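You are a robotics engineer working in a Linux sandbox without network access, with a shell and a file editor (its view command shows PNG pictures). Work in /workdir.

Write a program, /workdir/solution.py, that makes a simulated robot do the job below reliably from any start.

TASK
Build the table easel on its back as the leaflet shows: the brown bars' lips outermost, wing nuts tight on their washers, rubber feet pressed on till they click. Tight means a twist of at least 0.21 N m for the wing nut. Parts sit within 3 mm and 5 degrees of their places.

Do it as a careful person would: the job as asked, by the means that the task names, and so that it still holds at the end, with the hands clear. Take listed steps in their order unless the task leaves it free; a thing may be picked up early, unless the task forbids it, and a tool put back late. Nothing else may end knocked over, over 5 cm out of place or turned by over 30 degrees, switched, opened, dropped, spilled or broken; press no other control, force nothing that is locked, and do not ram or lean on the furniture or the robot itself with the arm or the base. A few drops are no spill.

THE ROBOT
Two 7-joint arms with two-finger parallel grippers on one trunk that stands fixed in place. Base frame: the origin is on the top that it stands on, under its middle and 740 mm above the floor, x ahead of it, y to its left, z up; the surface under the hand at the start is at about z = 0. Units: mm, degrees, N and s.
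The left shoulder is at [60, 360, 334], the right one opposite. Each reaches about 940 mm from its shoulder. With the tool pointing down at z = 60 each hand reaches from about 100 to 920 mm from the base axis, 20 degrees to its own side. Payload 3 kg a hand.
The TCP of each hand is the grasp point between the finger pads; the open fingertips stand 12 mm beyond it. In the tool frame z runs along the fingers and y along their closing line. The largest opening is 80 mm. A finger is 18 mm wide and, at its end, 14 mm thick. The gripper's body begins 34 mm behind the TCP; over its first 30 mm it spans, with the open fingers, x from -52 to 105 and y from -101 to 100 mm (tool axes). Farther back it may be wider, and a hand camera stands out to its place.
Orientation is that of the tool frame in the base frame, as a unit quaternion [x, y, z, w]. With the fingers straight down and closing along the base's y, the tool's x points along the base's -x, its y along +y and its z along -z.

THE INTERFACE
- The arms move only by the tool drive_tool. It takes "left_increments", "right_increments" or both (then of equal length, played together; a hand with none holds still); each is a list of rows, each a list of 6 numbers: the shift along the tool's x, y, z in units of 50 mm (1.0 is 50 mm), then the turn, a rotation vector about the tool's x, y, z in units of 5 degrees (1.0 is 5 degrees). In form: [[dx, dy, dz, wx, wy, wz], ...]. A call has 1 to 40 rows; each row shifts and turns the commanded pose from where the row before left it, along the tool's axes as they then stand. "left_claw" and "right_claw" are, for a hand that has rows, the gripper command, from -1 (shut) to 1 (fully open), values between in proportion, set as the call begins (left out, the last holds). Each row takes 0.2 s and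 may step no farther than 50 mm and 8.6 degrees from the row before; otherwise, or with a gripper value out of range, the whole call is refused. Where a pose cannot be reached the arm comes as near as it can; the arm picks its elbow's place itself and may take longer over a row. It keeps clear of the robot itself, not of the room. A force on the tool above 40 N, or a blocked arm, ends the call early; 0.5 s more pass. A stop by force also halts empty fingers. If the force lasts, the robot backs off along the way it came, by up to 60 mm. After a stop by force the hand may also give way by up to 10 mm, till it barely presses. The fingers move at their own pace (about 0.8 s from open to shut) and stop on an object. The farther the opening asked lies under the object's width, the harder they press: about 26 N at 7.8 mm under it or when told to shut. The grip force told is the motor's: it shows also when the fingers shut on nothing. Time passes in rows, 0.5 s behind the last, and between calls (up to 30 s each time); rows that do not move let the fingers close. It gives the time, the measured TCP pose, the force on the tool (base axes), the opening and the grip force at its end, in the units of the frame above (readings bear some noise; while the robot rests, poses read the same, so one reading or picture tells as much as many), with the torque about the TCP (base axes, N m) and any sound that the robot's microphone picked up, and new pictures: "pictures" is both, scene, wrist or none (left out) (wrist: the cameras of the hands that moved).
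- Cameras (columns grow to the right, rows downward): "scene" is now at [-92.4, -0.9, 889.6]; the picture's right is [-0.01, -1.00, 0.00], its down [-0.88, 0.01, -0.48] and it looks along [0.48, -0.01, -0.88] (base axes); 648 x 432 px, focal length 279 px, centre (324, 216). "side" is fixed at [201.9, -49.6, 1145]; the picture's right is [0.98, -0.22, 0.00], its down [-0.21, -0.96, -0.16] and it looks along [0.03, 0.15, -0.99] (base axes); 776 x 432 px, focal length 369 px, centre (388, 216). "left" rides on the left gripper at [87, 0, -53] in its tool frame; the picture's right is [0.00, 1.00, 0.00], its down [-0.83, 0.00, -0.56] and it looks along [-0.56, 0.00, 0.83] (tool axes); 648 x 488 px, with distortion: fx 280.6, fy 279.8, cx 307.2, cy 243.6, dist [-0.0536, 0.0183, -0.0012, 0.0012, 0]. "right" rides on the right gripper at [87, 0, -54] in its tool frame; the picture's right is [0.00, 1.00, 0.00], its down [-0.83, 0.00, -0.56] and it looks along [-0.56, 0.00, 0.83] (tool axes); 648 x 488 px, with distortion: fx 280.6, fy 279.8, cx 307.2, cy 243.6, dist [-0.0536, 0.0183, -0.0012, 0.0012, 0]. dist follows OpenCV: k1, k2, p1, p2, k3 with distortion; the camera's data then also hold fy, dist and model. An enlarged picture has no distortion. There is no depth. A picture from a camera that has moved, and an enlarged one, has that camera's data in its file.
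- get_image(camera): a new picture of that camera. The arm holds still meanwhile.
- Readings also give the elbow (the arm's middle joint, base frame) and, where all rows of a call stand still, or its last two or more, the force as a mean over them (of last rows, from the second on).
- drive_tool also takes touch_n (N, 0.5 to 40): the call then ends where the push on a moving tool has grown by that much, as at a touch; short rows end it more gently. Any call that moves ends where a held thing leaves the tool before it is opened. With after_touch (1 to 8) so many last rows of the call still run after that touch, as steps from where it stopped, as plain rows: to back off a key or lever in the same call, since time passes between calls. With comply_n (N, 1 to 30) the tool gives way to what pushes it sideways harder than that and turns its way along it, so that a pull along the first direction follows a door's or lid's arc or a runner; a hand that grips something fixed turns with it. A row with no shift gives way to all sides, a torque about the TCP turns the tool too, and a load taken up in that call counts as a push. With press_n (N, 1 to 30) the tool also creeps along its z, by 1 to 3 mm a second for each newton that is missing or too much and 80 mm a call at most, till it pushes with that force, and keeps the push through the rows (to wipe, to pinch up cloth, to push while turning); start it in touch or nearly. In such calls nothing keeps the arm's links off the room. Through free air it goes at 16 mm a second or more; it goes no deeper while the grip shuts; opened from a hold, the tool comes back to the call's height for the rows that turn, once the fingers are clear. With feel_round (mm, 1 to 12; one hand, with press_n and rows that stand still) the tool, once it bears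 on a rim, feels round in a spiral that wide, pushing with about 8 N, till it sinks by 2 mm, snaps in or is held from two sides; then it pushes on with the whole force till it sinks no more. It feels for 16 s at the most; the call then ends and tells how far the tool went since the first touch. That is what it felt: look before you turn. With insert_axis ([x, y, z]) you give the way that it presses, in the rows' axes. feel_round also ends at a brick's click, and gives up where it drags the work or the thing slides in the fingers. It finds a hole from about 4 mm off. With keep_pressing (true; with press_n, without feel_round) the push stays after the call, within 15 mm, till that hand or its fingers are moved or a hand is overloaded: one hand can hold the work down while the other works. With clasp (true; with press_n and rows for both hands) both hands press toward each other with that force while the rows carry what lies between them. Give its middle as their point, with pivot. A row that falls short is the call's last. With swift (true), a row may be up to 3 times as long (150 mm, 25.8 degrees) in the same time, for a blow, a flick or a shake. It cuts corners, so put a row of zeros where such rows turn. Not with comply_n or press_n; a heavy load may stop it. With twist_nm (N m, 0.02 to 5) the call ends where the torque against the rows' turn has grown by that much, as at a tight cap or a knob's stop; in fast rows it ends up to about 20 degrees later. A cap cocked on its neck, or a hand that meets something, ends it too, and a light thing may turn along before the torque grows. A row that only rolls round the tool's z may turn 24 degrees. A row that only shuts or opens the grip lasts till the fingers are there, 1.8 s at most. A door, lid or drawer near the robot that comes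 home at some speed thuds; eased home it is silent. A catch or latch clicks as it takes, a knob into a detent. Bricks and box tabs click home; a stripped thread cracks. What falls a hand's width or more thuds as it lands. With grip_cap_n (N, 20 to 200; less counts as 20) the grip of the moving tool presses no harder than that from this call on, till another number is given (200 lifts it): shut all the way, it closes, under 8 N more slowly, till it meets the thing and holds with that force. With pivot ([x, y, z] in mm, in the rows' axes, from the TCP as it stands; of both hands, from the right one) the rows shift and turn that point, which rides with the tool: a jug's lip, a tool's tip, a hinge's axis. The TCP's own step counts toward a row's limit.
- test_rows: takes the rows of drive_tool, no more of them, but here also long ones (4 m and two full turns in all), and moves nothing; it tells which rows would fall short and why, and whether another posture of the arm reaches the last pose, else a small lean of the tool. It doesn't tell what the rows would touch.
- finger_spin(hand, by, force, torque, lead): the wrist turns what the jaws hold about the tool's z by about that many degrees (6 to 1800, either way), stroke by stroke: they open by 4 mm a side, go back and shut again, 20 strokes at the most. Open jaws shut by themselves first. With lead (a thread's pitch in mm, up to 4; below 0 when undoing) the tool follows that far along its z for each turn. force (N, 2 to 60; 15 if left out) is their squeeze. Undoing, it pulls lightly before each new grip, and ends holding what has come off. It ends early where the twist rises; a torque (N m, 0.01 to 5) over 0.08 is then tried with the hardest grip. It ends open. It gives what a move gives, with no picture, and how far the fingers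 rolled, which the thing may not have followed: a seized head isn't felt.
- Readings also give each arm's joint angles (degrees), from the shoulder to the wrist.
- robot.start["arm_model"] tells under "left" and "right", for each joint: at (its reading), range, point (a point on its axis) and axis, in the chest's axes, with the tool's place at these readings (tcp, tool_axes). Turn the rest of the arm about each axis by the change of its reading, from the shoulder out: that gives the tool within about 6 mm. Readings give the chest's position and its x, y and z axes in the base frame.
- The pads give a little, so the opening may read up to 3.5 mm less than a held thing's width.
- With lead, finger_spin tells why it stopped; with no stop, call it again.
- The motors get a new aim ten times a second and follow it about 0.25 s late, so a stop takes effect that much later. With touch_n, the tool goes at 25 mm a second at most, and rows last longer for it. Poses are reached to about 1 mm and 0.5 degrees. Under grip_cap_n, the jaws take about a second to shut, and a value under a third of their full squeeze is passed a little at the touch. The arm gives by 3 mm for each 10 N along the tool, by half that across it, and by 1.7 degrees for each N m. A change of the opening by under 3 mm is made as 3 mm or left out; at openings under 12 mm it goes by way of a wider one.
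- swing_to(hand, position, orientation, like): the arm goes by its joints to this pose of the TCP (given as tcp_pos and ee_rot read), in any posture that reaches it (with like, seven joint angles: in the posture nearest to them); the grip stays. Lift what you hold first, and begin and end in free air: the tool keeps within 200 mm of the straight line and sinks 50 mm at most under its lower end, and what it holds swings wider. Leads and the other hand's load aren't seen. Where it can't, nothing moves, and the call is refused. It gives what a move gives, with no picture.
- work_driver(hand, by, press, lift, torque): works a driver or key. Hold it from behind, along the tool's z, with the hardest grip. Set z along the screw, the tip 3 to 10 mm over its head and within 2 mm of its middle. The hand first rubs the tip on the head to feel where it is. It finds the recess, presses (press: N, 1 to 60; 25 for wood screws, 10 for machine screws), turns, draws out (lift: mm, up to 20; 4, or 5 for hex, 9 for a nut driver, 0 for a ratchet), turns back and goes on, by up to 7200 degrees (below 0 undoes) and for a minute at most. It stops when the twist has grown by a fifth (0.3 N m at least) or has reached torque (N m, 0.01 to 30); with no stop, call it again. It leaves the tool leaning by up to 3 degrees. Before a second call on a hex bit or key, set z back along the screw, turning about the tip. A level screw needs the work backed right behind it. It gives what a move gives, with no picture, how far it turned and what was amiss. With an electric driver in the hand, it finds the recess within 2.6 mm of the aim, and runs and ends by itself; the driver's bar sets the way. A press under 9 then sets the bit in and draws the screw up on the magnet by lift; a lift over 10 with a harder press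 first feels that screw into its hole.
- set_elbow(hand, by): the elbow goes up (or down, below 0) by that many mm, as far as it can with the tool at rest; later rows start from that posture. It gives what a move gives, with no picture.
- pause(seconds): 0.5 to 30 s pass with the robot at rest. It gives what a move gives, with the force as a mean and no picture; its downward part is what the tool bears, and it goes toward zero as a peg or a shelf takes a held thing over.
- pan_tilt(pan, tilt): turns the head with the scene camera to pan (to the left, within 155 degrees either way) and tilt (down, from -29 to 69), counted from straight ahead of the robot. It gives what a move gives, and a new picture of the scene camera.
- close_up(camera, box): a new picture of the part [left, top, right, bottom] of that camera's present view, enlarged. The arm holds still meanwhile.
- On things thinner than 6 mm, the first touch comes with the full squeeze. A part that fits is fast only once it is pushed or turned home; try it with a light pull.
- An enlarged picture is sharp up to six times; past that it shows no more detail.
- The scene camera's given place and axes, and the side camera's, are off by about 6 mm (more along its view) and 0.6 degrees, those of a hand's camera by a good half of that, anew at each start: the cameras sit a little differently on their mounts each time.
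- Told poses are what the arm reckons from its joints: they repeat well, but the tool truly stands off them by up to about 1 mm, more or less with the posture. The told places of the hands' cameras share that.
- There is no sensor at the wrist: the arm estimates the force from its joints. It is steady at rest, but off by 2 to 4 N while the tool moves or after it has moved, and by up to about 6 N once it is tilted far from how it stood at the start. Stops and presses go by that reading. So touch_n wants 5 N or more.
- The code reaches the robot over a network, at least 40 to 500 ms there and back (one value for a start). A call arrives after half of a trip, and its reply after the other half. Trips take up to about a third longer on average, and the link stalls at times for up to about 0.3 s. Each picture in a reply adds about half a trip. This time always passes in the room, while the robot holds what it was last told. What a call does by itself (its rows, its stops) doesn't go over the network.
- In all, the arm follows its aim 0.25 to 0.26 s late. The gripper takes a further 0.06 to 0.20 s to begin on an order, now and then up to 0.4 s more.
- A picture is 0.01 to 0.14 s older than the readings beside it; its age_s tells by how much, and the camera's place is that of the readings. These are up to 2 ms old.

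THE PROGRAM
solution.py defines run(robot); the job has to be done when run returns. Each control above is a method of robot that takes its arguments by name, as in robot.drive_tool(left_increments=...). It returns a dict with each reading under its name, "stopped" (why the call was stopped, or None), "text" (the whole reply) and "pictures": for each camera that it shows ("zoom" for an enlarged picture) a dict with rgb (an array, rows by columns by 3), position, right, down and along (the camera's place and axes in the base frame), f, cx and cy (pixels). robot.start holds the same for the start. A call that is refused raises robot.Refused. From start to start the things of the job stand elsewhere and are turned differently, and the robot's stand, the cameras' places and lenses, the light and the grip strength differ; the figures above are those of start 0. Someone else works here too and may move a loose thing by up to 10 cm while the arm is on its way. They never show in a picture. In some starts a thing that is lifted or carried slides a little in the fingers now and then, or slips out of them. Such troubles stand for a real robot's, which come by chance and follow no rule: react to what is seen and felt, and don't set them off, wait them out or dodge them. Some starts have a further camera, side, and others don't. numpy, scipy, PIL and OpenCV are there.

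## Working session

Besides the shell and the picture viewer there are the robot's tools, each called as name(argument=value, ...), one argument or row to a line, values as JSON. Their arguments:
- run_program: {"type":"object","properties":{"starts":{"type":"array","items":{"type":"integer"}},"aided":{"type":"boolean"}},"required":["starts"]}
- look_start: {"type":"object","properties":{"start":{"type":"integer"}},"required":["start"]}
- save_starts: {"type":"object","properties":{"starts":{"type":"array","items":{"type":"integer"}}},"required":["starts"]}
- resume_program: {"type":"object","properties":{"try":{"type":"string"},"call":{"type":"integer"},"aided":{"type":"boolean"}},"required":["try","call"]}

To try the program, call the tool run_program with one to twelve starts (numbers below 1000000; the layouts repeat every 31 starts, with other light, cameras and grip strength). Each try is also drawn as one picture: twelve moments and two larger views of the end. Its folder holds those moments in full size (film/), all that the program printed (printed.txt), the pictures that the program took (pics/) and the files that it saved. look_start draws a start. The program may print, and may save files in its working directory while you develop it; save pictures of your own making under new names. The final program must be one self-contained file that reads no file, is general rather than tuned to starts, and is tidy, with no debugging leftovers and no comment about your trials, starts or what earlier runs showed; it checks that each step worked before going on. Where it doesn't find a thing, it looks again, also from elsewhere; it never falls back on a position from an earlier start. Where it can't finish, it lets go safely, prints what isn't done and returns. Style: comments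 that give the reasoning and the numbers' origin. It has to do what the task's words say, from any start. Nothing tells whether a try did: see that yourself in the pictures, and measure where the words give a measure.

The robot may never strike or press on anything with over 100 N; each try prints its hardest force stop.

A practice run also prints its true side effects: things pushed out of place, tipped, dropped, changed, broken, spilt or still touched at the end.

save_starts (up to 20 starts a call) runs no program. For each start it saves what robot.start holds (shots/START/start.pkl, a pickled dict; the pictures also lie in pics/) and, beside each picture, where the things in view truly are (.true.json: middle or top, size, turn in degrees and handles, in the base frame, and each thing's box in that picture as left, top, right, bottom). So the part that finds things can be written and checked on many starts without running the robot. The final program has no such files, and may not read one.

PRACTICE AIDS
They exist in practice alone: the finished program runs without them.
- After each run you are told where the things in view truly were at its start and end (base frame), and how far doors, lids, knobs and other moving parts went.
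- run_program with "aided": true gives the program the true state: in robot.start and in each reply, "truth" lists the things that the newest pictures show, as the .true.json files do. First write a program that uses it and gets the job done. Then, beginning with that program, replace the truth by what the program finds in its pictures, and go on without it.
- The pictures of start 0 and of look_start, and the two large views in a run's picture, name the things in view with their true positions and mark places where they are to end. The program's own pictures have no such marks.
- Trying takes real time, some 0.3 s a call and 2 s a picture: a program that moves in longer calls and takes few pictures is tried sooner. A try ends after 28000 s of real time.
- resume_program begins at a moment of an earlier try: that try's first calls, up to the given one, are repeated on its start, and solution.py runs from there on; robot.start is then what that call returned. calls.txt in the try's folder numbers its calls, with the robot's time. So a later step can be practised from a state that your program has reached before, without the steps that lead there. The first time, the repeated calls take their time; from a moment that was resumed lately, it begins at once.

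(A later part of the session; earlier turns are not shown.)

```bash
cd /workdir; cat src/g_bench.py; 
```

```text
# ---------------------------------------------------------------- what lies where

# Each hand surveys from 400 mm up, over the leaflets. Tilted by 27 degrees at x = 380, its camera sees the table
# from the robot's plinths to the wall; the second row of stations is for what the fingers or a leaflet hid.
STATIONS = [(380, {"left": (560, 330, 100), "right": (-130, -360, -590, -800)}),
            (540, {"right": (-245, -475, -705, -15), "left": (215, 445)})]
LIKELY = 0.55       # a lower score is not taken for a part
CELL = 4
GRID = np.dstack([*np.indices(MAP_SIZE // CELL), np.zeros(MAP_SIZE // CELL)]) * CELL + (*MAP_CORNER + CELL / 2, 0)
ROBOT_FEET = [lathe([(r + 2, 0), (r + 2, z + r)], shift(x, y)) for x, y, z, r in np.vstack([PLINTHS, POST[:2]])]


def footprint(solids, grow=0, size=GRID.shape[:2]):
    return stencil(size, [(corners[:, :2] - MAP_CORNER) / CELL - 0.5 for corners in solids], grow)


def chart(mat, parts):
    """The lasting obstacles, and the mask of the table, from the cells where the mat and where parts were seen."""
    labels, _ = ndimage.label(cv2.morphologyEx(mat, cv2.MORPH_OPEN, disc(4)))
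    wide = np.isin(labels, 1 + np.flatnonzero(np.bincount(labels.ravel())[1:] > 1500))
    table = stencil(mat.shape, [np.argwhere(wide)])
    far, left = GRID[table > 0].max(0)[:2]
    tall = [np.array([(-1, 0, 0, far)]), np.array([(0, -1, 0, left)])]      # the walls, a little beyond the mat

    # A leaflet is a rectangle without mat that has mat before it and beside it.
    covered, size = 1 - mat, (120, 150)
    origin = shift(*MAP_CORNER + (35 * CELL, 75 * CELL))
    for _ in range(3):
        found = []
        for yaw in range(-30, 31, 2):
            T = origin @ turn("z", yaw)
            inside = footprint([carry(T, TENT)], size=size)
            beside = footprint([carry(T, block(-14, 90, -224, 224, 0, 0))], size=size) > inside
            score, at = slide(np.pad(covered, ((0, 0), (0, 75)), constant_values=1), inside, beside)
            found.append((score, shift(*at * CELL) @ T))
        score, T = max(found, key=lambda find: find[0])
        note("tent", round(score, 2), T[:2, 3], heading(T[:, 0]))  #DBG
        if score < 0.68:
            break
        tall.append(ConvexHull(carry(T, TENT)).equations)
        covered[footprint([carry(T, TENT)], 3) > 0] = 0
    # Whatever else hides the mat, the robot's own feet aside, is taken to be about as high as it is wide.
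    clutter = covered & cv2.erode(table, disc(2)) & ~parts & ~footprint(ROBOT_FEET, 8)
    heights = np.zeros(mat.shape, np.uint8)
    for radius, height in ((0, 22), (4, 60), (7, 150), (23, 255)):
        heights[cv2.dilate(cv2.erode(clutter, disc(radius)), disc(1.4 * radius + 1)) > 0] = height
    return Space(heights.repeat(CELL, 0).repeat(CELL, 1), tall).plus(ROBOT_FEET), table.repeat(CELL, 0).repeat(CELL, 1)


class Part:
    def __init__(self, kind, shape, T, score=1.0):
        self.kind, self.shape, self.T, self.score = kind, shape, T, score

    def at(self, T):
        return Part(self.kind, self.shape, T, self.score)

    @property
    def middle(self):
        return carry(self.T, self.shape.middle)

    @property
    def solids(self):
        return self.shape.at(self.T)

    @property
    def rolled(self):
        """Whether this is a stick that does not lie on its broad side."""
        return self.kind in STICKS and abs(roll_of(self.T)) > 25

    @property
    def sure(self):
        """True parts score from 0.78, shiny ones from 0.68; a black paint pan scores up to 0.72 as a foot."""
        return self.score > (0.66 if self.kind in ("washer", "nut") else 0.76)


class Bench:
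    """What is known of the table: the lasting obstacles and the loose parts."""

    def __init__(self, link):
        self.arms = link.arms
        self.parts, self.kit = [], dict(KIT)    # kit counts what should lie about
        self.shapes = dict(SHAPES)              # the frame's grows as the easel is built
        self.table, self.board_way = None, np.zeros(2)
        self.mat_seen, self.parts_seen = np.zeros((2, *GRID.shape[:2]), np.uint8)
        # Till the first survey, anything ahead may be as tall as a leaflet.
        self.room = Space().plus([np.array(block(350, 850, -1100, 1100, 0, 255))])

    def of_kind(self, kind):
        return [part for part in self.parts if part.kind == kind]

    def lacks(self, kind):
        return sum(part.sure for part in self.of_kind(kind)) < self.kit.get(kind, 0)

    def solids(self, without=()):
        return [solid for part in self.parts if part not in without for solid in part.solids]

    def space(self, *without):
        return self.room.plus(self.solids(without))

    def on_table(self, points):
        cells = np.clip((points[:, :2] - MAP_CORNER).astype(int), 0, MAP_SIZE - 1)
        return self.table[cells[:, 0], cells[:, 1]].all()

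    def supports(self, view, point, kind):
        """Where a small part that shows at this point may rest: on its perch, on the board or on the mat."""
        def at(level):
            return view.ground(view.project(point), level + SHAPES[kind].middle[2]) - (0, 0, SHAPES[kind].middle[2])

        if kind not in ("washer", "nut", "foot"):
            return [np.r_[point[:2], 0]]
        for board in self.of_kind("board"):
            if kind == "washer" and norm(carry(board.T, PERCHES) - at(PERCH_TOP)).min() < 10:
                return [at(PERCH_TOP)]
            beyond = (abs(carry(inv(board.T), at(BOARD_TOP))[:2]) - (100, 70)).max()
            if beyond < 12:
                return [at(BOARD_TOP)] + [at(0)] * int(beyond > -12)
        return [at(0)]

    def make_out(self, view, shapes, point, reach, others):
        """The Part of one of these shapes that a close view shows near point, among the other parts; or None."""
        view.known = [solid for part in others if part.kind in WOOD for solid in part.solids]
        beds = Space().plus([solid for part in others for solid, ink in zip(part.solids, part.shape.inks) if ink in ("wood", "board")], 0)
        seen = max((identify(view, shapes, rest, reach, beds) for rest in self.supports(view, point, next(iter(shapes)))),
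                   key=lambda seen: seen.score)
        tag(view, "clue", kinds=list(shapes), point=point, reach=reach, kind=seen.kind, T0=seen.T, T1=seen.T, score=seen.score, count=len(self.shapes["frame"].solids))  #DBG
        note("seen", list(shapes), np.round(point), round(reach), seen.kind, round(seen.score, 2), *([] if seen.T is None else [round(lean(seen.T)), seen.T[:3, 3], round(heading(seen.T[:, 2]))]), level=1 if seen.score > 0.4 else 2)  #DBG
        if seen.score < LIKELY:
            return None
        T = seen.T
        if seen.kind == "board":
            # The board's outline is the same end for end; the washers show on which side the perches are.
            def washers(T):
                spots = carry(T, PERCHES[:, None] + [(6, 0, 1.6), (-6, 0, 1.6)])
                return sample(view.inked("grey"), view.project(spots)).sum() + 0.3 * T[:2, 0] @ self.board_way
            T = max((T, T @ turn("z", 180)), key=washers)
            self.board_way = T[:2, 0]
        elif seen.kind == "washer":
            T = flat(*T[:3, 3], heading(self.board_way))
        return Part(seen.kind, self.shapes[seen.kind], T, seen.score)

    def candidates(self, ink, radius, least):
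        """The shapes, by kind, that a blob of this ink and radius may show at least this share of."""
        return {kind: shape for kind, shape in self.shapes.items()
                if shape.colour == ink and (self.lacks(kind) or kind == "foot")
                and (least if kind in STICKS else 0.45) < radius / shape.radius < (2.2 if kind in WOOD else 1.9)}

    def scan(self, arm, within, least):
        """Take in the whole view, and look closely at each unknown blob within that far to the side."""
        view, tried = arm.look(), []
        if arm.mat is None:
            arm.mat = view.mat = mat_colour(view.rgb)
            if arm.mat is None:
                return
        tag(view, "station")  #DBG
        for _ in range(40):
            sure = [part for part in self.parts if part.sure]
            for ink, blob in clues(view, [solid for part in sure if part.kind != "board" for solid in part.solids]):
                outline = view.ground(np.argwhere(blob)[:, ::-1], 10)
                centre, radius = cv2.minEnclosingCircle(outline[:, :2].astype(np.float32))
                # The height of a small part is not known before the board is.
                shapes = self.candidates(ink, radius, least) if ink in ("board", "wood") or least < 0.5 or not self.lacks("board") else None
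                if shapes and abs(centre[1] - view.T[1, 3]) < within and all(norm(np.subtract(centre, c)) > 3 for c in tried):
                    break
            else:
                break
            tried.append(centre)
            unseen = max(max(shape.radius for shape in shapes.values()) - radius, 0)
            close = arm.look((*centre, 10), radius + 15 + unseen)
            close.blob = outline
            part = self.make_out(close, shapes, (*centre, 10), 8 + max(radius / 2, unseen), sure)
            if part:
                rivals = [other for other in self.parts if other.shape.colour == part.shape.colour
                          and norm(other.middle - part.middle) < max(10, 0 if other.sure else part.shape.radius / 3)]
                if all(part.score > other.score for other in rivals):
                    self.parts = [other for other in self.parts if other not in rivals] + [part]
        pixels = view.project(GRID)
        green = cv2.erode(view.inked("mat") * (1 - view.paint(view.hiders, 4)), disc(1))
        self.mat_seen |= (sample(green, pixels) > 0.5) & view.inside(pixels)
        self.parts_seen |= footprint([solid for part in self.parts if part.sure for solid in part.solids], 4)

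    def survey(self):
        """Look over the whole table afresh, till the kit is complete."""
        space = self.space()
        self.parts, self.mat_seen[:], self.parts_seen[:] = [], 0, 0
        for arm in self.arms.values():
            arm.go(at_least(arm.aim, 400))
        for row, (x, stations) in enumerate(STATIONS):
            for hand, y in [(hand, y) for hand in stations for y in stations[hand]]:
                # Stations at the right end are left out where no mat has been seen so far out.
                on_table = y > -500 or self.mat_seen[GRID[..., 1] < y + 100].sum() > 100
                plan = on_table and (row == 0 or any(map(self.lacks, KIT))) and space.plan(hand, [down((x, y, 400), 180, 27)])
                if plan:
                    arm = self.arms[hand]
                    arm.travel(space, plan)
                    if arm.mount is MOUNT:
                        arm.calibrate()
                    self.scan(arm, 260, 0.25 if row else 0.5)
            self.room, self.table = chart(self.mat_seen, self.parts_seen | footprint(self.solids(), 4))
            space = self.space()
            if not any(map(self.lacks, KIT)):
                break

    def search(self, point):
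        """Look again at everything within 150 mm of this point from above, with an empty hand, and from elsewhere if need be."""
        space = self.space()
        hands = sorted((hand for hand in HANDS if self.arms[hand].load is None), key=lambda hand: norm(SHOULDER[hand] - point))
        stale = [part for part in self.parts if norm((part.middle - point)[:2]) < 150]
        for ahead, aside in ((60, 0), (130, 110), (130, -110)):
            poses = [down((x, point[1] + aside, z), 180, 27) for z in (260, 330, 400) for x in (point[0] + ahead, 380)]
            plan = next(filter(None, (space.plan(hand, [T]) for T in poses for hand in hands)), None)
            if plan:
                arm = self.arms[plan.hand]
                arm.travel(space, plan)
                arm.grip(80)
                self.parts = [part for part in self.parts if part not in stale]
                self.scan(arm, 400, 0.25)
                if not any(self.lacks(kind) for kind in KIT if kind not in [arm.load.kind for arm in self.arms.values() if arm.load]):
                    break
        self.room, self.table = chart(self.mat_seen, self.parts_seen | footprint(self.solids(), 4))

    def measure(self, arm, part, view=None):
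        """Look again where a part lies. Raises Trouble if it is gone."""
        view, seen = view or arm.look(part.middle, part.shape.radius + 15), None
        if part.kind in WOOD:
            T, support = refine(view, part.shape, part.T, np.array([10, 10, 0, 0, 0, 3.0]))
            seen = Part(part.kind, part.shape, T, max(part.score, 0.8)) if support > (0.56 if part.kind == "frame" else 0.7) else None
            tag(view, "locate", kind=part.kind, T0=part.T, T1=T, score=support, count=len(part.shape.solids))  #DBG
            note("locate", part.kind, "%.2f" % support, carry(T, part.shape.middle) - part.middle)  #DBG
        others = [other for other in self.parts if other is not part and other.sure]
        seen = seen or self.make_out(view, {part.kind: part.shape}, part.middle, 15, others)
        if not seen or (part.kind == "foot" and not seen.sure):
            self.parts.remove(part)
            raise Trouble(f"the {part.kind} was not where it had been", part.middle)
        part.T, part.score = seen.T, seen.score

    def locate(self, arm, part, view=None):
        """As measure, and raises Trouble if the plans made for the part are void."""
        before = part.at(part.T)
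        self.measure(arm, part, view)
        if norm(part.middle - before.middle) > 15 or abs(lean(part.T) - lean(before.T)) > 20:
            raise Trouble(f"the {part.kind} had been moved")
```

```bash
cd /workdir; cat src/h_grasp.py
```

```text
# ---------------------------------------------------------------- grasps

# held is the part's pose in the tool frame; width is the opening that the fingers should stop at.
# Only a firm grasp places the part in the fingers well enough to fit it.
Grasp = namedtuple("Grasp", "tool held opening width cost firm")
# Close to the table the hand can tilt this far before its camera or its body touches.
TILT_RANGE = (-36, 55)
TILTS = (0, 20, -20, 36, -36, 54)
# Where each piece of wood may be taken, along its x and nearest to its balance first, and its width there.
WOOD_GRIPS = {"frame": ((0, -25, 25), 22), "mast": ((20, 60, -20, 100, -60), 20), "leg": ((0, -35, 35, -70, 70), 18),
              "ledge": ((0, 30, -30, 62, -62), 24), "bar": ((0, 20, -20), 24)}


def tip_depth(tilt):
    """How far the fingertips' lowest corner is under the TCP."""
    return 12 * np.cos(np.radians(tilt)) + 9 * abs(np.sin(np.radians(tilt)))


def pinch(point, tips, yaw, tilt):
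    """The tool over point, with the fingertips' lowest corner at the height tips.

    Past a tilt of 37 degrees that corner would lie ahead of the point, so the tool stands back.
    """
    back = max(0, 12 * np.sin(np.radians(tilt)) - 9 * np.cos(np.radians(tilt)))
    return flat(*point[:2], tips + tip_depth(tilt), yaw) @ down((-back, 0, 0), 0, tilt)


def squared_to(T, tool):
    """The pose of a round part, turned about its own axis so that its y lies along the closing line."""
    return T @ turn("z", heading(T[:3, :3].T @ tool[:3, 1]) - 90)


def pinches(part):
    """(tool, the part's pose, width, cost) for each way to take a part as it lies."""
    T, floor = part.T, carry(part.T, part.shape.corners)[:, 2].min()
    if part.kind in WOOD:
        spots, width = WOOD_GRIPS[part.kind]
        for (rank, x), yaw, tilt in itertools.product(enumerate(spots), () if part.rolled else (0, 180), TILTS):
            yield T @ pinch((x, 0), 2, yaw, tilt), T, width, 0.4 * rank + (tilt / 22) ** 2
    elif part.kind == "washer":
        # The fingers close along the row of perches, and reach 3 mm under the washer if there is room.
        perched = floor > BOARD_TOP + 4
        for yaw, tilt in itertools.product(range(0, 360, 30), (0, 12, -12, 24, -24, 36, -36) if perched else (0,)):
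            tool = pinch(part.middle, floor - (3 + abs(tilt) / 12) * perched, heading(T[:, 0]) + yaw, tilt)
            yield tool, squared_to(T, tool), 17, 2 * abs(np.cos(np.radians(yaw))) * perched + abs(tilt) / 8
    elif part.kind == "nut" and abs(T[2, 1]) < 0.55:
        # By the boss, with the wings between the pads.
        boss = carry(T, (0, 0, NUT_BOSS / 2))
        for side, tilt in itertools.product((90, -90), TILTS):
            tool = pinch(boss, max(boss[2] - 2, floor + 1), heading(T[:, 1]) + side, tilt)
            yield tool, T, 12, np.degrees(np.arccos(np.clip(-tool[:3, 2] @ T[:3, 2], -1, 1))) / 10
    elif part.kind == "nut":
        # A nut on its side is taken by the wings' tips, with the fingers square to the wings.
        for tilt in (-28, -36, -20):
            yield pinch(carry(T, (0, 0, 13)), floor, heading(T[:, 2]), tilt), T, 31, abs(tilt + 28) / 8
    elif 45 < lean(T) < 135:
        # A lying foot: the pads stay 4 mm behind its mouth, so as to stay off the leg's shoulder.
        for tilt in TILTS:
            ahead = 9 * np.cos(np.radians(tilt)) + 12 * max(np.sin(np.radians(tilt)), 0)
            tool = pinch(carry(T, (0, 0, 4 + ahead)), floor + 2, heading(-T[:, 2]), tilt)
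            yield tool, squared_to(T, tool), 16, abs(tilt - 30) / 20
    else:
        # A standing foot is taken with the hand tilted fully one way, so that it lies level at full tilt the other way.
        for yaw, tilt in itertools.product(range(0, 360, 30), TILTS):
            tool = pinch(part.middle, floor + 4.5, yaw, tilt)
            yield tool, squared_to(T, tool), 16, abs(tilt) / 40


def makeshifts(part):
    """As pinches, for a part in a cramped place or on its side: holds that will do to bring it out into the open."""
    T, shape = part.T, part.shape
    if part.kind in STICKS:
        holds = [(shape.middle + (share * (shape.radius - 12), 0, 0), yaw, 2, 2 * abs(share))
                 for share in np.linspace(-1, 1, 9) for yaw in (0, 180)]
        holds += [((0, 8, 0), yaw, PLY + 2, 1) for yaw in (90, 270) if part.kind == "bar" and not part.rolled]     # by its lip's ends
    elif part.kind in ("nut", "foot"):
        # From any side; a part that stands may also be taken high up, with the fingertips over the board's edge.
        holds = [(shape.middle, yaw, lift, (yaw % 90 > 0) + lift / 10)
                 for yaw in range(0, 360, 15) for lift in (1, BOARD_TOP + 2)[:1 + (abs(T[2, 2]) > 0.95)]]
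    else:
        holds = []
    for point, yaw, lift, cost in holds:
        way = flat(*carry(T, point)[:2], 0, heading(T[:, 0 if abs(T[2, 0]) < 0.5 else 1]) + yaw)
        slab = carry(inv(way) @ T, shape.cloud)
        slab = slab[abs(slab[:, 0]) < 9.5]              # what comes between the pads
        tips = slab[:, 2].min() + lift
        across = slab[slab[:, 2] > tips + 2, 1]
        width = round(np.ptp(across)) if len(across) else 0
        # The hand can also stand aside, and draw the part in with one finger.
        for side, tilt in itertools.product((0, 1, -1) if width > (8 if lift < 3 else 16) else (), TILTS):
            aside = side * (70 - width) // 2
            tool = pinch(carry(way, (0, (across.min() + across.max()) / 2 + aside, 0)), tips, heading(way[:, 0]), tilt)
            yield tool, shift(*aside * way[:3, 1]) @ T, width + 2 * abs(aside), cost + abs(tilt) / 25 + 3 * abs(side)


def grasps(part, space, firm=True):
    """The ways to take a part that there is room for, plainest first; with the fingers well open if they can be."""
    found = []
    for tool, T, width, cost in (pinches if firm else makeshifts)(part):
        room = next((room for room in (16, 9) if width + room <= 80 and space.takes(raised(tool, 1), width + room)), None)
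        if room:
            found.append(Grasp(tool, inv(tool) @ T, width + room, width, cost + (16 - room) / 5, firm))
    return sorted(found, key=lambda grasp: grasp.cost)


@lru_cache(None)
def sample_loads(kind):
    """How a part that lies in its plain way will sit in the hand, to plan for steps ahead."""
    if kind is None:
        return [None]
    part = Part(kind, SHAPES[kind], shift(z=PERCH_TOP * (kind == "washer")))
    tilts = (-36, 54) if kind == "foot" else (0, 0) if kind in WOOD else (0,)
    found = grasps(part, Space())
    return [part.at([grasp.held for grasp in found if abs(grasp.tool[2, 0] - np.sin(np.radians(tilt))) < 0.01][index * (tilt == 0)])
            for index, tilt in enumerate(tilts)]


def landing(load, T):
    """The tool's pose that sets its load down as at T, as nearly as the hand can tilt; None if the load would topple."""
    wanted = T @ inv(load.T)
    yaw = heading(wanted[:, 1]) + 90
    along = flat(0, 0, 0, yaw)[:3, 0]
    tilt = np.clip(np.degrees(np.arctan2(wanted[:3, 2] @ along, -wanted[2, 2])), *TILT_RANGE)
    tool = down((0, 0, 0), yaw, tilt)
    part = load.at(tool @ load.T)
    # A nut rights itself from 47 degrees, where its weight passes over the boss's rim.
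    if norm(untwist(inv(T) @ part.T)[3:]) > (40 if load.kind == "nut" else 12):
        return None
    lowest = min(carry(part.T, part.shape.corners)[:, 2].min(), -tip_depth(tilt))
    return shift(*(load.at(T).middle - part.middle)[:2], -lowest) @ tool


Pick = namedtuple("Pick", "part grasp plan cost")


class Handler:
    """Takes parts up and sets them down, with whichever hand can."""

    def __init__(self, link, bench):
        self.arms, self.bench = link.arms, bench
        self.tries = 0          # how often the step in hand has failed

    def whim(self):
        """A random addition to a plan's cost, so that what keeps failing is tried in other ways."""
        return CHANCE.random() * 1.5 * self.tries

    def picks(self, part, useful=lambda hand, load: True, space=None, firm=True):
        """The picks that there is room for and that an arm can reach, plainest first."""
        space = space or self.bench.space()
        hands = sorted(HANDS, key=lambda hand: norm(SHOULDER[hand] - part.middle))
        for slack, grasp, hand in itertools.product((0,) if firm else (0, 4, 8, 12, 16), grasps(part, space, firm), hands):
            # From the hover the camera sees the part past the fingertips; a lowered camera needs more height.
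            tool = grasp.tool
            ways = [[raised(tool, 100 if part.kind in WOOD or tool[2, 0] < -0.1 else 52), tool]]
            # Close to its own base an arm has no room to hover, and comes in from farther out.
            outside = shift(*70 * outward(hand, tool)) @ raised(tool, 100)
            if not firm and space.takes(raised(outside, -50), grasp.opening):
                ways.append([outside, raised(tool, 56), tool])
            if useful(hand, part.at(grasp.held)):
                plan = next(filter(None, (space.plan(hand, poses, slack=slack) for poses in ways)), None)
                if plan:
                    yield Pick(part, grasp, plan, grasp.cost + plan.cost + slack / 2)

    def close_on(self, arm, tool, least, most):
        """Lower the open fingers to tool and shut them on something of a width in that range."""
        # Where the fingertips have to go right down to the table, they feel for it.
        skim = carry(tool, hand_points(0))[:, 2].min() < 0.8
        arm.sink(raised(tool, -4 * skim), 7, 4)
        if arm.pose[2, 3] > tool[2, 3] + 2.5:
            raise Trouble("something was in the fingers' way", tool[:3, 3])
        if skim:
            arm.aim = arm.pose
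            arm.rise(0.5)
        arm.grip(0)
        note("grip", arm.opening, least, most, (arm.pose - tool)[:3, 3])  #DBG
        if not least < arm.opening < most:
            raise Trouble("the fingers did not close on the part as they should", tool[:3, 3])

    def take(self, pick):
        """Carry out a pick; gives the arm, with the part lifted."""
        def unlike(grasp):
            return norm(untwist(inv(pick.grasp.tool) @ grasp.tool)) + abs(grasp.opening - pick.grasp.opening) / 4

        part, arm = pick.part, self.arms[pick.plan.hand]
        arm.travel(self.bench.space(), pick.plan)
        arm.grip(pick.grasp.opening)
        self.bench.locate(arm, part)
        grasp = min(grasps(part, self.bench.space(), pick.grasp.firm), key=unlike, default=None)
        if not grasp or unlike(grasp) > 20:
            raise Trouble(f"the {part.kind} lies otherwise than it seemed")
        bend = [raised(grasp.tool, 56)] * (len(pick.plan.poses) > 2)
        arm.go(*bend, raised(grasp.tool, 30), opening=grasp.opening)
        self.close_on(arm, grasp.tool, grasp.width - 3.5 if grasp.firm else 2, grasp.width + 3.5)
        # The fingers centre and square the part; only the tool's misses along x and z remain.
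        miss = (inv(arm.pose) @ grasp.tool)[:3, 3]
        arm.load = part.at(shift(miss[0], 0, miss[2]) @ grasp.held)
        if part.kind in WOOD:
            # Wood that someone has moved along its length since the last look fills the fingers just the same.
            held, support = arm.measure_load(arm.look(carry(arm.pose, (30, 0, 0)), 300), (10, 3, 1, 1, 1.5, 2), (5, 3, 1.5, 0.8))
            if support < 0.45:
                arm.load = None
                raise Trouble(f"the {part.kind} does not sit in the fingers as it should", part.middle)
            arm.load.T = held
        self.bench.parts.remove(part)
        away = bend + pick.plan.poses[:1] if bend else [at_least(arm.aim, LOW)]
        arm.go(*[raised(arm.aim, by) for by in (6, 13, 22)], *away, step=20)
        return arm

    def hold(self, frame, plan):
        """Grip one of the easel's sticks at the plan's last pose, and stay there."""
        arm, grip = self.arms[plan.hand], inv(frame.T) @ plan.poses[-1]
        arm.travel(self.bench.space(), plan)
        arm.grip(34)
        self.bench.locate(arm, frame)
        arm.go(raised(frame.T @ grip, 30))
        self.close_on(arm, frame.T @ grip, 15, 22)
        arm.anchored = True
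        return arm

    def drop_plan(self, space, hand, load, T):
        tool = landing(load, T)
        if tool is not None and space.takes(raised(tool, 1), 50):
            return space.plan(hand, [at_least(raised(tool, 40), LOW), tool])
        return None

    def set_down(self, arm, plan, T):
        """Lower an arm's load till it touches, let go, and look how it has come to lie."""
        arm.travel(self.bench.space(), plan)
        tool, part = plan.poses[-1], arm.load.at(T)
        arm.go(raised(tool, 36))
        # A load that hangs askew touches early; some more push brings it level, or at least no harm.
        if arm.sink(raised(tool, 6), 7):
            arm.sink(tool, 10, 2)
        else:
            arm.sink(raised(tool, -4), 6, 1.7)
        note("set down", part.kind, (arm.pose - tool)[:3, 3])  #DBG
        arm.aim = arm.pose
        arm.let_go()
        self.bench.parts.append(part)
        arm.go(at_least(raised(arm.aim, 40), LOW + 20), step=15)
        self.bench.measure(arm, part)

    def free_poses(self, part, near, rests=None):
        """Poses on the mat with room for a part and the fingers round it, nearest to a point first."""
        space = self.bench.space(part)
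        rests = [part.shape.resting(rest) for rest in rests or [np.eye(4)] + [turn("y", 87), turn("y", -87)] * (part.kind == "foot")]
        ring = np.vstack([carry(rests[0], part.shape.cloud) * (1, 1, 0) + step for step in lathe([(28, 0)], sides=8)])
        spots = np.array(list(itertools.product(range(210, 470, 40), range(-800, 600, 40)))) + CHANCE.uniform(-20, 20, 2)
        for spot_xy, yaw in itertools.product(spots[norm(spots - near[:2]).argsort()], range(0, 360, 45)):
            T = flat(*spot_xy, 0, yaw)
            if self.bench.on_table(carry(T, ring)) and space.headroom(T, ring)[0] >= 0:
                yield from (T @ rest for rest in rests)

    def move(self, part, poses, wanted=lambda T: True):
        """Move a part to the first of these poses that is wanted and that a hand can bring it to. Tells whether it did."""
        def lands(_, load):
            return any(landing(load, T) is not None for T in poses[:3])

        space, poses = self.bench.space(part), list(itertools.islice(poses, 600))
        picks = list(itertools.islice(self.picks(part, lands), 10)) or list(itertools.islice(self.picks(part, lands, firm=False), 10))
        picks.sort(key=lambda pick: pick.cost + self.whim())
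        for T in poses if picks else ():
            plans = ((pick, self.drop_plan(space, pick.plan.hand, part.at(pick.grasp.held), T)) for pick in picks)
            pick, plan = next(((pick, plan) for pick, plan in plans if plan), (None, None))
            if plan and wanted(T):
                note("move", part.kind, pick.plan.hand, T[:3, 3], heading(T[:, 0]), "" if pick.grasp.firm else "makeshift %d/%d slack %d" % (pick.grasp.width, np.degrees(np.arcsin(pick.grasp.tool[2, 0])), pick.plan.slack))  #DBG
                arm = self.take(pick)
                self.set_down(arm, self.drop_plan(space, arm.hand, arm.load, T) or plan, T)
                return True
        return False

    def put_aside(self, arm):
        """Set down whatever an arm carries, at the nearest free spot: in its plain way, or else as it is held."""
        space = self.bench.space()
        for rests in (None, *[[rest] for rest in RESTS[arm.load.kind][1:]], [turn("x", roll_of(arm.aim @ arm.load.T))]):
            for T in itertools.islice(self.free_poses(arm.load, arm.aim[:3, 3], rests), 400):
                plan = self.drop_plan(space, arm.hand, arm.load, T)
                if plan:
                    return self.set_down(arm, plan, T)
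        raise Trouble("there was no room to set a part down")

    def sweep_plan(self, part):
        """A plan to tip a stick that lies on its side back on its broad side, with the inside of one open finger."""
        space, corners = self.bench.space(part), carry(part.T, part.shape.corners)
        along = flat(0, 0, 0, heading(part.T[:, 0]))
        push = along[:3, 1] * np.sign(roll_of(part.T))
        if space.headroom([shift(*by * push) @ part.T for by in (0, 15, 30)], part.shape.cloud).min() < -1:
            return None
        # The lip of a bar that lies on its outer side would swing up against a finger in the middle.
        clear = {"ledge": 56, "bar": 23}.get(part.kind, 0) * (roll_of(part.T) < 0)
        behind = ((part.middle - corners) @ push).max()
        for x, yaw, tilt, hand in itertools.product(CHANCE.permutation([clear, -clear]), (0, 180), TILTS[:3], HANDS):
            point = part.middle + x * along[:3, 0] + (36 - behind) * push
            start = pinch(point, corners[:, 2].max() - 4, heading(along[:, 0]) + yaw, tilt)
            end = shift(*(2 * behind + 12) * push) @ start
            plan = space.takes(start, 80) and space.takes(end, 80) and space.plan(hand, [raised(start, 90), start, end, raised(end, 70)], 1)
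            if plan:
                return plan
        return None

    def topple(self, part):
        """Tip a stick over, if there is room to. Tells whether there was."""
        plan = self.sweep_plan(part)
        if plan:
            arm, before = self.arms[plan.hand], part.middle
            note("move", "topple " + part.kind, plan.hand, part.middle, roll_of(part.T))  #DBG
            arm.travel(self.bench.space(), plan)
            arm.grip(80)
            self.bench.locate(arm, part)
            _, start, end, above = (shift(*part.middle - before) @ T for T in plan.poses)
            arm.go(raised(start, 25))
            if arm.sink(start, 7) or arm.sink(end, 8):
                raise Trouble("something was in the fingers' way", part.middle)
            arm.go(above, step=15)
            self.bench.search(part.middle)
        return bool(plan)
```

```bash
cd /workdir; cat src/i_steps.py
```

```text
# ---------------------------------------------------------------- the leaflet's steps

# The easel's pose, the room without the easel, and the room with it.
Site = namedtuple("Site", "F loose space")
Way = namedtuple("Way", "plan holder")      # the working hand's plan, and that of the hand that holds the easel
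LEGS = [flat(*(a + b) / 2, FRAME_TOP, heading(b - a)) for a, b in zip(STUDS[:2], STUDS[2:])]
NUT_SEAT = BAR_TOP + WASHER_THICK
NUT_START = STUD_TOP - 4.4                  # a nut sinks this far before the thread begins


def plainest(plans):
    """The first plan in a plain posture, or else the least awkward one."""
    best = None
    for plan in filter(None, plans):
        best = min(best or plan, plan, key=lambda plan: plan.cost)
        if best.cost < 1:
            break
    return best


def with_holder(site, plan, spots):
    """The Way in which the other hand grips the easel at one of these spots while plan is carried out; or None."""
    hand = OTHER[plan.hand]
    found = []
    for tilt, spot_pose, yaw in itertools.product(TILTS, spots, (0, 180)):
        tool = site.F @ spot_pose @ pinch((0, 0), -1, yaw, tilt)
        holder = site.space.takes(tool, 34) and site.space.plan(hand, [raised(tool, 56), tool], beside=plan.path[-1])
        if holder:
            # The arms' true postures stray from the planned ones, so room between them counts for much.
            apart = arms_apart(plan.hand, plan.path, holder.path[-1])
            if apart > 54:
                found.append(holder._replace(cost=holder.cost + max(0, 90 - apart) / 25, mate=plan.path))
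                if found[-1].cost < 1:
                    break
    holder = plainest(found)
    return holder and Way(plan._replace(mate=holder.path[-1:]), holder)


class Lay:
    """Lay a stick or a bar over its two pins."""
    stage = "wood"
    SLIDES = [(x, 0, z, 0, pitch, 0) for pitch in (0, 3, -3, 7, -7, 12, -12) for x in (0, 6, -6) for z in (0, 3)]

    def __init__(self, name, kind, place):
        self.name, self.kind, self.place = name, kind, place
        self.drop = (DOWEL_TOP if kind == "mast" else STUD_TOP) - place[2, 3]
        self.hover = STUD_TOP + 22 - place[2, 3]
        self.adds = {name: list(zip(SHAPES[kind].at(place), SHAPES[kind].inks))}

    def suits(self, load):
        return True

    def way(self, site, hand, load):
        T = site.F @ self.place
        tool = T @ inv(load.T)
        if site.loose.headroom(T, load.shape.cloud)[0] > 3 and site.space.takes(tool, 38):
            plan = site.space.plan(hand, [raised(tool, self.hover), tool])
            return plan and Way(plan, None)
        return None

    def carry_out(self, job, way):
        arm, frame = job.arms[way.plan.hand], job.frame
        arm.travel(job.bench.space(), way.plan)
        # A hole clears its pin by 0.55 mm, and the pin's chamfer adds 1 mm; later tries are nudged by as much.
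        for nudge in ((0, 0), (0, 0), (1.3, 0), (-1.3, 0), (0, 1.3), (0, -1.3)):
            view = arm.look(carry(arm.pose, (30, 0, 0)), 300)
            held, support = arm.measure_load(view, (10, 3, 1, 1, 1.5, 2), (3, 1.5, 0.8, 0.5), self.SLIDES)
            if support < 0.4:
                raise Trouble(f"the {self.name} has slid too far in the fingers")
            arm.load.T = held
            view.hide(arm.load)
            job.bench.locate(arm, frame, view)
            tool = frame.T @ self.place @ shift(*nudge) @ inv(arm.load.T)
            arm.go(raised(tool, self.hover - 8))
            arm.centre(raised(tool, self.drop + 2.5))
            arm.sink(raised(arm.aim, -self.drop - 6), 6, 3)
            note("left to go", arm.pose[2, 3] - tool[2, 3])  #DBG
            if arm.pose[2, 3] < tool[2, 3] + 2.2:
                break
            arm.go(raised(tool, self.hover), step=10)
        else:
            raise Trouble(f"the {self.name} would not go over its pins")
        load, arm.aim = arm.load, arm.pose
        arm.let_go()
        arm.go(raised(tool, 85), step=20)
        place = frame.T @ self.place
        view = arm.look(carry(place, load.shape.middle), load.shape.radius + 15)
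        T, support = fit(view, load.shape, place, np.array([1.5, 1.5, 1, 0.5, 1, 1]), (3, 1.5, 0.8), place[:3, :3])
        off = norm(carry(T, load.shape.corners) - carry(place, load.shape.corners)).max()
        note("laid", self.name, untwist(inv(place) @ T), "%.1f %.2f" % (off, support))  #DBG
        tag(view, "laid", kind=self.kind, T0=place, T1=T, score=support)  #DBG
        if support < 0.4 or off > 5:
            job.bench.parts.append(load.at(T))
            raise Trouble(f"the {self.name} did not stay in its place")


def sight_stud(job, arm, stud):
    """Where a stud's axis meets the table, from a close look."""
    for _ in range(2):
        T = shift(*carry(job.frame.T, (*stud, 0)))
        view = arm.look(T[:3, 3] + (0, 0, 45), 14)
        S, support = fit(view, SHAPES["stud"], T, np.array([10, 10, 0, 0, 0, 0.0]), (3, 2, 1, 0.6))
        note("stud", (S - T)[:2, 3], "%.2f" % support)  #DBG
        tag(view, "stud", kind="stud", T0=T, T1=S, score=support)  #DBG
        if support > 0.6:
            return S[:3, 3]
        job.bench.locate(arm, job.frame)
    return carry(job.frame.T, (*stud, 0))


class Fitting:
    """What the steps with a small part have in common."""
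    SLIDES = [(x, 0, z, 0, pitch, 0) for pitch in (0, 15, -15) for x in (0, 2.7, -2.7) for z in (0, 2.7)]
    GIVE = {"washer": (3, 1, 0.7, 2, 5, 0), "nut": (3, 1, 0.7, 2, 5, 10), "foot": (0.7, 1, 3, 2, 5, 0)}

    def slid(self, arm):
        """Look at the part in the fingers; tells whether it has slid, and if so takes that down."""
        view = arm.look(carry(arm.pose @ arm.load.T, arm.load.shape.middle), arm.load.shape.radius + 8)
        held, support = arm.measure_load(view, self.GIVE[self.kind], (2, 1, 0.6), self.SLIDES)
        # What the pick told is surer than this slanting view: its error is that of the next sighting, and cancels.
        change = untwist(inv(arm.load.T) @ held)
        slid = support > 0.45 and (norm(change[:3]) > 2 or norm(change[3:5]) > 7)
        if slid:
            arm.load.T = held
        return slid

    def arrive(self, job, arm, way):
        """Carry the part to where the way begins. Gives that way, or a new one if the part has slid."""
        arm.travel(job.bench.space(), way.plan)
        if self.slid(arm):
            way = self.way(job.site(), arm.hand, arm.load)
            if not way:
                raise Trouble(f"the {self.name} has slid too far in the fingers")
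            arm.travel(job.bench.space(), way.plan)
        return way


class Thread(Fitting):
    """Put a washer or a nut on its stud."""

    def __init__(self, kind, index):
        self.name, self.kind, self.stud = f"{kind} {index + 1}", kind, STUDS[index]
        self.stage = "washers" if kind == "washer" else self.name
        self.rest = BAR_TOP if kind == "washer" else NUT_START
        radius, height = (9, WASHER_THICK) if kind == "washer" else (16.5, 18)
        self.adds = {self.name: [(lathe([(radius, self.rest), (radius, self.rest + height)], shift(*self.stud), 12), None)]}
        self.yaw = 0.0          # how the part was put on, against the frame

    def suits(self, load):
        """Whether the part can stand upright with the hand tilted by no more than 60 degrees."""
        return load.T[2, 2] < -0.5

    def deepest(self, space, tool):
        """How far the tool can go down from where the part is level with the stud's tip, and still open its fingers."""
        return min(STUD_TOP - self.rest, *(space.headroom(tool, hand_points(opening))[0] - 1 for opening in (18, 28)))

    def way(self, site, hand, load):
        def plan(yaw):
            tool = site.F @ flat(*self.stud, STUD_TOP, yaw) @ inv(load.T)
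            deep = self.deepest(site.space, tool)
            return deep > 4 and site.space.plan(hand, [raised(tool, 44), raised(tool, -deep)])

        # Fingers that close across the bar are farthest from its lip.
        best = self.suits(load) and plainest(plan(yaw) for yaw in (90, 270, 60, 120, 240, 300, 30, 150, 210, 330, 0, 180))
        return best and Way(best, None)

    def put_on(self, job, arm):
        """Lower the part over its stud; tells whether it went on."""
        top = sight_stud(job, arm, self.stud) + (0, 0, STUD_TOP)
        tool = flat(*top, heading((arm.aim @ arm.load.T)[:, 0])) @ inv(arm.load.T)
        deep = max(self.deepest(job.site().space, tool), 4)

        def depth():
            return tool[2, 3] - arm.pose[2, 3]

        arm.go(raised(tool, 12))
        arm.centre(raised(tool, 2.5))
        arm.sink(raised(arm.aim, -deep - 5), 7, 1.5)
        note("depth", depth(), deep)  #DBG
        if 1.3 < depth() < 0.6 * deep:      # past the chamfer, and only rubbing
            arm.sink(raised(arm.aim, depth() - deep - 3), 7, 1.5)
            note("depth", depth(), deep)  #DBG
        if depth() < 0.6 * deep:
            arm.aim = arm.pose
            arm.feel_in((0, 0, -1))
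            note("felt", (tool - arm.pose)[:3, 3])  #DBG
        arm.aim = arm.pose
        # A washer that has tipped in the fingers goes down just as far, but beside its stud.
        return depth() > 0.6 * deep and not (self.kind == "washer" and self.slid(arm))

    def carry_out(self, job, way):
        arm = job.arms[way.plan.hand]
        for _ in range(4):
            self.arrive(job, arm, way)
            if self.put_on(job, arm):
                break
            arm.go(raised(arm.aim, 44), step=8)
            way = self.way(job.site(), arm.hand, arm.load)
            if not way:
                raise Trouble(f"the {self.name} has slid too far in the fingers")
        else:
            raise Trouble(f"the {self.name} would not go over its stud")
        released = arm.pose @ arm.load.T
        self.yaw = heading(released[:, 0]) - heading(job.frame.T[:, 0])
        arm.let_go(9)
        arm.go(raised(arm.aim, 46), step=12)
        if self.sight(arm, flat(*released[:2, 3], self.rest, heading(released[:, 0]))) is None:
            job.bench.locate(arm, job.frame)
            if self.sight(arm, job.frame.T @ flat(*self.stud, self.rest, self.yaw)) is None:
                raise Trouble(f"the {self.name} is not on its stud", released[:3, 3])

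    def sight(self, arm, place):
        """The part's pose on its stud, if it is seen near that place."""
        view = arm.look(place[:3, 3] + (0, 0, 5), 24)
        if self.kind == "washer":
            view.hiders += SHAPES["stud"].at(shift(*place[:2, 3]))
        T, best = None, 0.5
        for yaw in range(0, 180, 20 if self.kind == "nut" else 180):
            give = np.array([3, 3, 1.5, 0, 0, 20.0 * (self.kind == "nut")])
            found, support = fit(view, SHAPES[self.kind], place @ turn("z", yaw), give, (3, 2, 1, 0.6))
            if support > best:
                T, best = found, support
            if best > 0.8:
                break
        note("on stud", self.name, untwist(inv(place) @ T) if T is not None else None, "%.2f" % best)  #DBG
        tag(view, "on stud", kind=self.kind, T0=place, T1=T, score=best)  #DBG
        return T


class Tighten:
    """Run a nut down by half turns and tighten it, while the other hand holds the far end of the easel."""
    kind = None
    GRIP = 14           # the TCP over the nut's underside: the pads have the boss, and the wings between them

    def __init__(self, nut):
        self.name, self.stage, self.nut, self.stud = f"tightening {nut.name}", nut.stage, nut, nut.stud
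        self.spots = [shift(150, 0, FRAME_TOP)] if self.stud[0] < 0 else [leg @ shift(-126) for leg in LEGS]
        self.adds = {nut.name: [(lathe([(16.5, NUT_SEAT), (16.5, NUT_SEAT + 18)], shift(*self.stud), 12), None)]}
        self.bottom = NUT_START

    def strokes(self, site, hand, beside=None):
        """Plans for a half turn clockwise and the way back above the wings, from the middle of the wrist's range outward."""
        point = carry(site.F, (*self.stud, NUT_SEAT + self.GRIP))
        middle = heading(point - SHOULDER[hand]) + 180 + ZERO[hand][6]
        for yaw in middle + 90 + np.array([0, 30, -30, 55, -55]):
            poses = [down(point, yaw - turned) for turned in (0, 90, 180)]
            back = [raised(T, 36) for T in poses[::-1]]
            if site.loose.headroom(between(*poses[:2], 9, 15) + between(*poses[1:], 9, 15), hand_points(20)).min() > 0:
                plan = site.space.plan(hand, [back[-1], *poses, *back], 2, beside)
                if plan:
                    yield plan

    def way(self, site, hand, _):
        ways = (with_holder(site, plan, self.spots) for plan in itertools.islice(self.strokes(site, hand), 3))
        return next(filter(None, ways), None)

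    def sight(self, job, arm):
        """The nut's pose on its stud."""
        for _ in range(2):
            T = self.nut.sight(arm, job.frame.T @ flat(*self.stud, self.bottom, self.nut.yaw))
            if T is not None:
                return T
            job.bench.locate(arm, job.frame)
        raise Trouble(f"the {self.nut.name} was not made out on its stud")

    def regrip(self, arm, start, back):
        """Let go of the nut, roll back by this angle above its wings, and come down at start."""
        above = at_least(arm.aim, start[2, 3] + 26)
        arm.go(*[above @ turn("z", back * share) for share in (0, 0.5, 1)], raised(start, 22), step=14, angle=23, opening=19, wait=3)
        arm.sink(start, 7, 5)
        if arm.pose[2, 3] > start[2, 3] + 3:
            raise Trouble("the fingers came down on a nut's wing")

    def run_down(self, job, arm, first):
        """Turn the nut by strokes that begin at the heading first. Tells whether it came tight."""
        def rolled():
            return wrap(first - heading(arm.aim[:, 0]) - 90) + 90

        nut, stops = self.sight(job, arm), 0
        wings = first - heading(nut[:, 0])
        # From its start the nut has 6 mm to go at a pitch of 1 mm, which makes twelve strokes.
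        for _ in range(24):
            if not stops or wings > 160:
                wings = (wings + 20) % 180 - 20     # the wings are alike, so either will do
                self.regrip(arm, down((*nut[:2, 3], self.bottom + self.GRIP), first - wings), wings - rolled())
                pressed = raised(arm.aim, -1.5)     # that presses with 4 N, and follows the thread
            else:
                pressed = arm.aim
            angle = max(180 - wings, 35)
            stopped = arm.go(*[pressed @ turn("z", angle * share) for share in (0, 0.5, 1)],
                             angle=23, opening=0, wait=2, twist_nm=0.5)
            note("stroke", round(wings), round(rolled()), stopped, "opening %.1f torque %.2f z %.1f" % (arm.opening, arm.read("wrist_torque")[2], arm.pose[2, 3]))  #DBG
            self.bottom = max(self.bottom - (rolled() - wings) / 360, NUT_SEAT)
            self.nut.yaw, wings = heading(arm.aim[:, 0]) - heading(job.frame.T[:, 0]), rolled()
            # The told torque strays by 0.2 N m, so 0.5 N m, three times running, is safely over the 0.21 N m asked for.
            stops = stops + 1 if stopped else 0
            if stops == 3:
                return True
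        return False

    def carry_out(self, job, way):
        holder = job.hold(job.frame, way.holder)
        arm = holder.other
        plan = max(self.strokes(job.site(), arm.hand, holder.q), default=None,
                   key=lambda plan: min(arms_apart(arm.hand, plan.path, holder.q), 90) / 25 - plan.cost)
        if not plan:
            raise Trouble("there was no room to turn a nut")
        arm.travel(job.bench.space(), plan)
        arm.grip(19)
        tight = self.run_down(job, arm, heading(plan.poses[0][:, 0]))
        arm.go(raised(arm.aim, 36), step=15, opening=19, wait=3)
        seated = self.sight(job, arm)[2, 3] < NUT_SEAT + 3
        holder.let_go()
        holder.go(raised(holder.aim, 56), step=20)
        if not (tight and seated):
            raise Trouble(f"the {self.nut.name} did not come tight on its washer")


class Press(Fitting):
    """Press a foot on its peg, while the other hand holds that leg."""
    kind = "foot"
    RUN = PEG_ROOT - PEG_TIP + 10       # the push starts 10 mm before the peg

    def __init__(self, index):
        self.name = self.stage = f"foot {index + 1}"
        self.leg = LEGS[index]
        self.place = self.leg @ shift(PEG_ROOT, 0, PLY / 2) @ turn("y", -90)
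        self.adds = {self.name: [(SHAPES["foot"].at(self.place)[0], None)]}

    def seated(self, F, load):
        return min((F @ self.place @ turn("z", flip) @ inv(load.T) for flip in (0, 180)), key=lambda tool: tool[2, 2])

    def suits(self, load):
        """Whether the foot can lie level with the hand tilted by no more than 60 degrees."""
        return self.seated(np.eye(4), load)[2, 2] < -0.5

    def way(self, site, hand, load):
        tool, along = self.seated(site.F, load), (site.F @ self.leg)[:3, 0]
        start, end = shift(*-self.RUN * along) @ tool, shift(*10 * along) @ tool
        if self.suits(load) and site.space.takes(tool, 30) and site.space.takes(start, 30):
            plan = site.space.plan(hand, [raised(start, 60), start, end])
            # With its camera lowered the hand sees the peg badly, so the other tilt is the better one.
            plan = plan and plan._replace(cost=plan.cost + 2 * (tool[2, 0] < 0))
            return plan and with_holder(site, plan, [self.leg @ shift(x) for x in (40, 15, 55)])
        return None

    def carry_out(self, job, way):
        arm, frame = job.arms[way.plan.hand], job.frame
        way = self.arrive(job, arm, way)
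        arm.anchored = True
        holder = job.hold(frame, way.holder)
        leg = frame.T @ self.leg
        along = leg[:3, 0]
        start = shift(*-self.RUN * along) @ self.seated(frame.T, arm.load)
        arm.go(raised(start, 25), step=15)
        if arm.sink(start, 7):
            raise Trouble("something was in the fingers' way", start[:3, 3])
        view = arm.look(carry(leg, (PEG_ROOT, 0, 6)), 35)
        T, support = fit(view, SHAPES["leg"], leg, np.array([3, 3, 0, 0, 0, 0.0]), (3, 2, 1, 0.6))
        note("peg", untwist(inv(leg) @ T), "%.2f" % support)  #DBG
        tag(view, "peg", kind="leg", T0=leg, T1=T, score=support)  #DBG
        tool = shift(*(T - leg)[:3, 3] * (support > 0.4)) @ self.seated(frame.T, arm.load)
        arm.centre(shift(*(7 - self.RUN) * along) @ tool, along)
        clicked = self.push(arm, tool, along)
        if clicked:
            arm.let_go()
        arm.go(shift(*-self.RUN * along) @ tool, step=8)
        arm.anchored = False
        holder.let_go()
        for hand in (holder, arm):
            hand.go(raised(hand.aim, 60), step=20)
        if not clicked:
            raise Trouble(f"the {self.name} did not click")

    @staticmethod
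    def push(arm, tool, along):
        """Push the foot over the peg and home; tells whether it clicked."""
        def short():
            return (tool - arm.pose)[:3, 3] @ along

        arm.sink(shift(*14 * along) @ arm.aim, 6, 2)
        note("short", short())  #DBG
        if short() > 8:
            arm.aim = arm.pose
            arm.feel_in(along)
            note("felt", short())  #DBG
            if short() > 8:
                return False
        # The push grows by about 5 N a step; such fits take 24 N at the most.
        before = arm.read("force")
        for _ in range(16):
            if "heard" in arm.link.reading["text"] or (before - arm.read("force")) @ along > 30:
                break
            arm.go(shift(*2.5 * along) @ arm.aim, step=1.3)
            note("push", round(short(), 1), (before - arm.read("force")) @ along, "heard" in arm.link.reading["text"])  #DBG
        clicked, arm.aim = "heard" in arm.link.reading["text"], arm.pose
        return clicked


NUTS = [Thread("nut", index) for index in range(4)]
STEPS = [Lay("mast", "mast", shift(z=FRAME_TOP)), Lay("first leg", "leg", LEGS[0]), Lay("second leg", "leg", LEGS[1]),
         # A bar's lip is on its +y side, and has to face away from the frame's middle.
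         Lay("ledge", "ledge", flat(*DOWELS[0], FRAME_TOP + PLY, 90)), Lay("top bar", "bar", flat(*DOWELS[1], FRAME_TOP + PLY, -90)),
         *[Thread("washer", index) for index in range(4)], *[step for nut in NUTS for step in (nut, Tighten(nut))], Press(0), Press(1)]


@lru_cache(None)
def easel(done):
    """The easel's shape once so many steps are done."""
    pieces = {"frame": list(zip(SHAPES["frame"].solids, SHAPES["frame"].inks))}
    for step in STEPS[:done]:
        pieces.update(step.adds)
    return Shape([solid for piece in pieces.values() for solid in piece])
```

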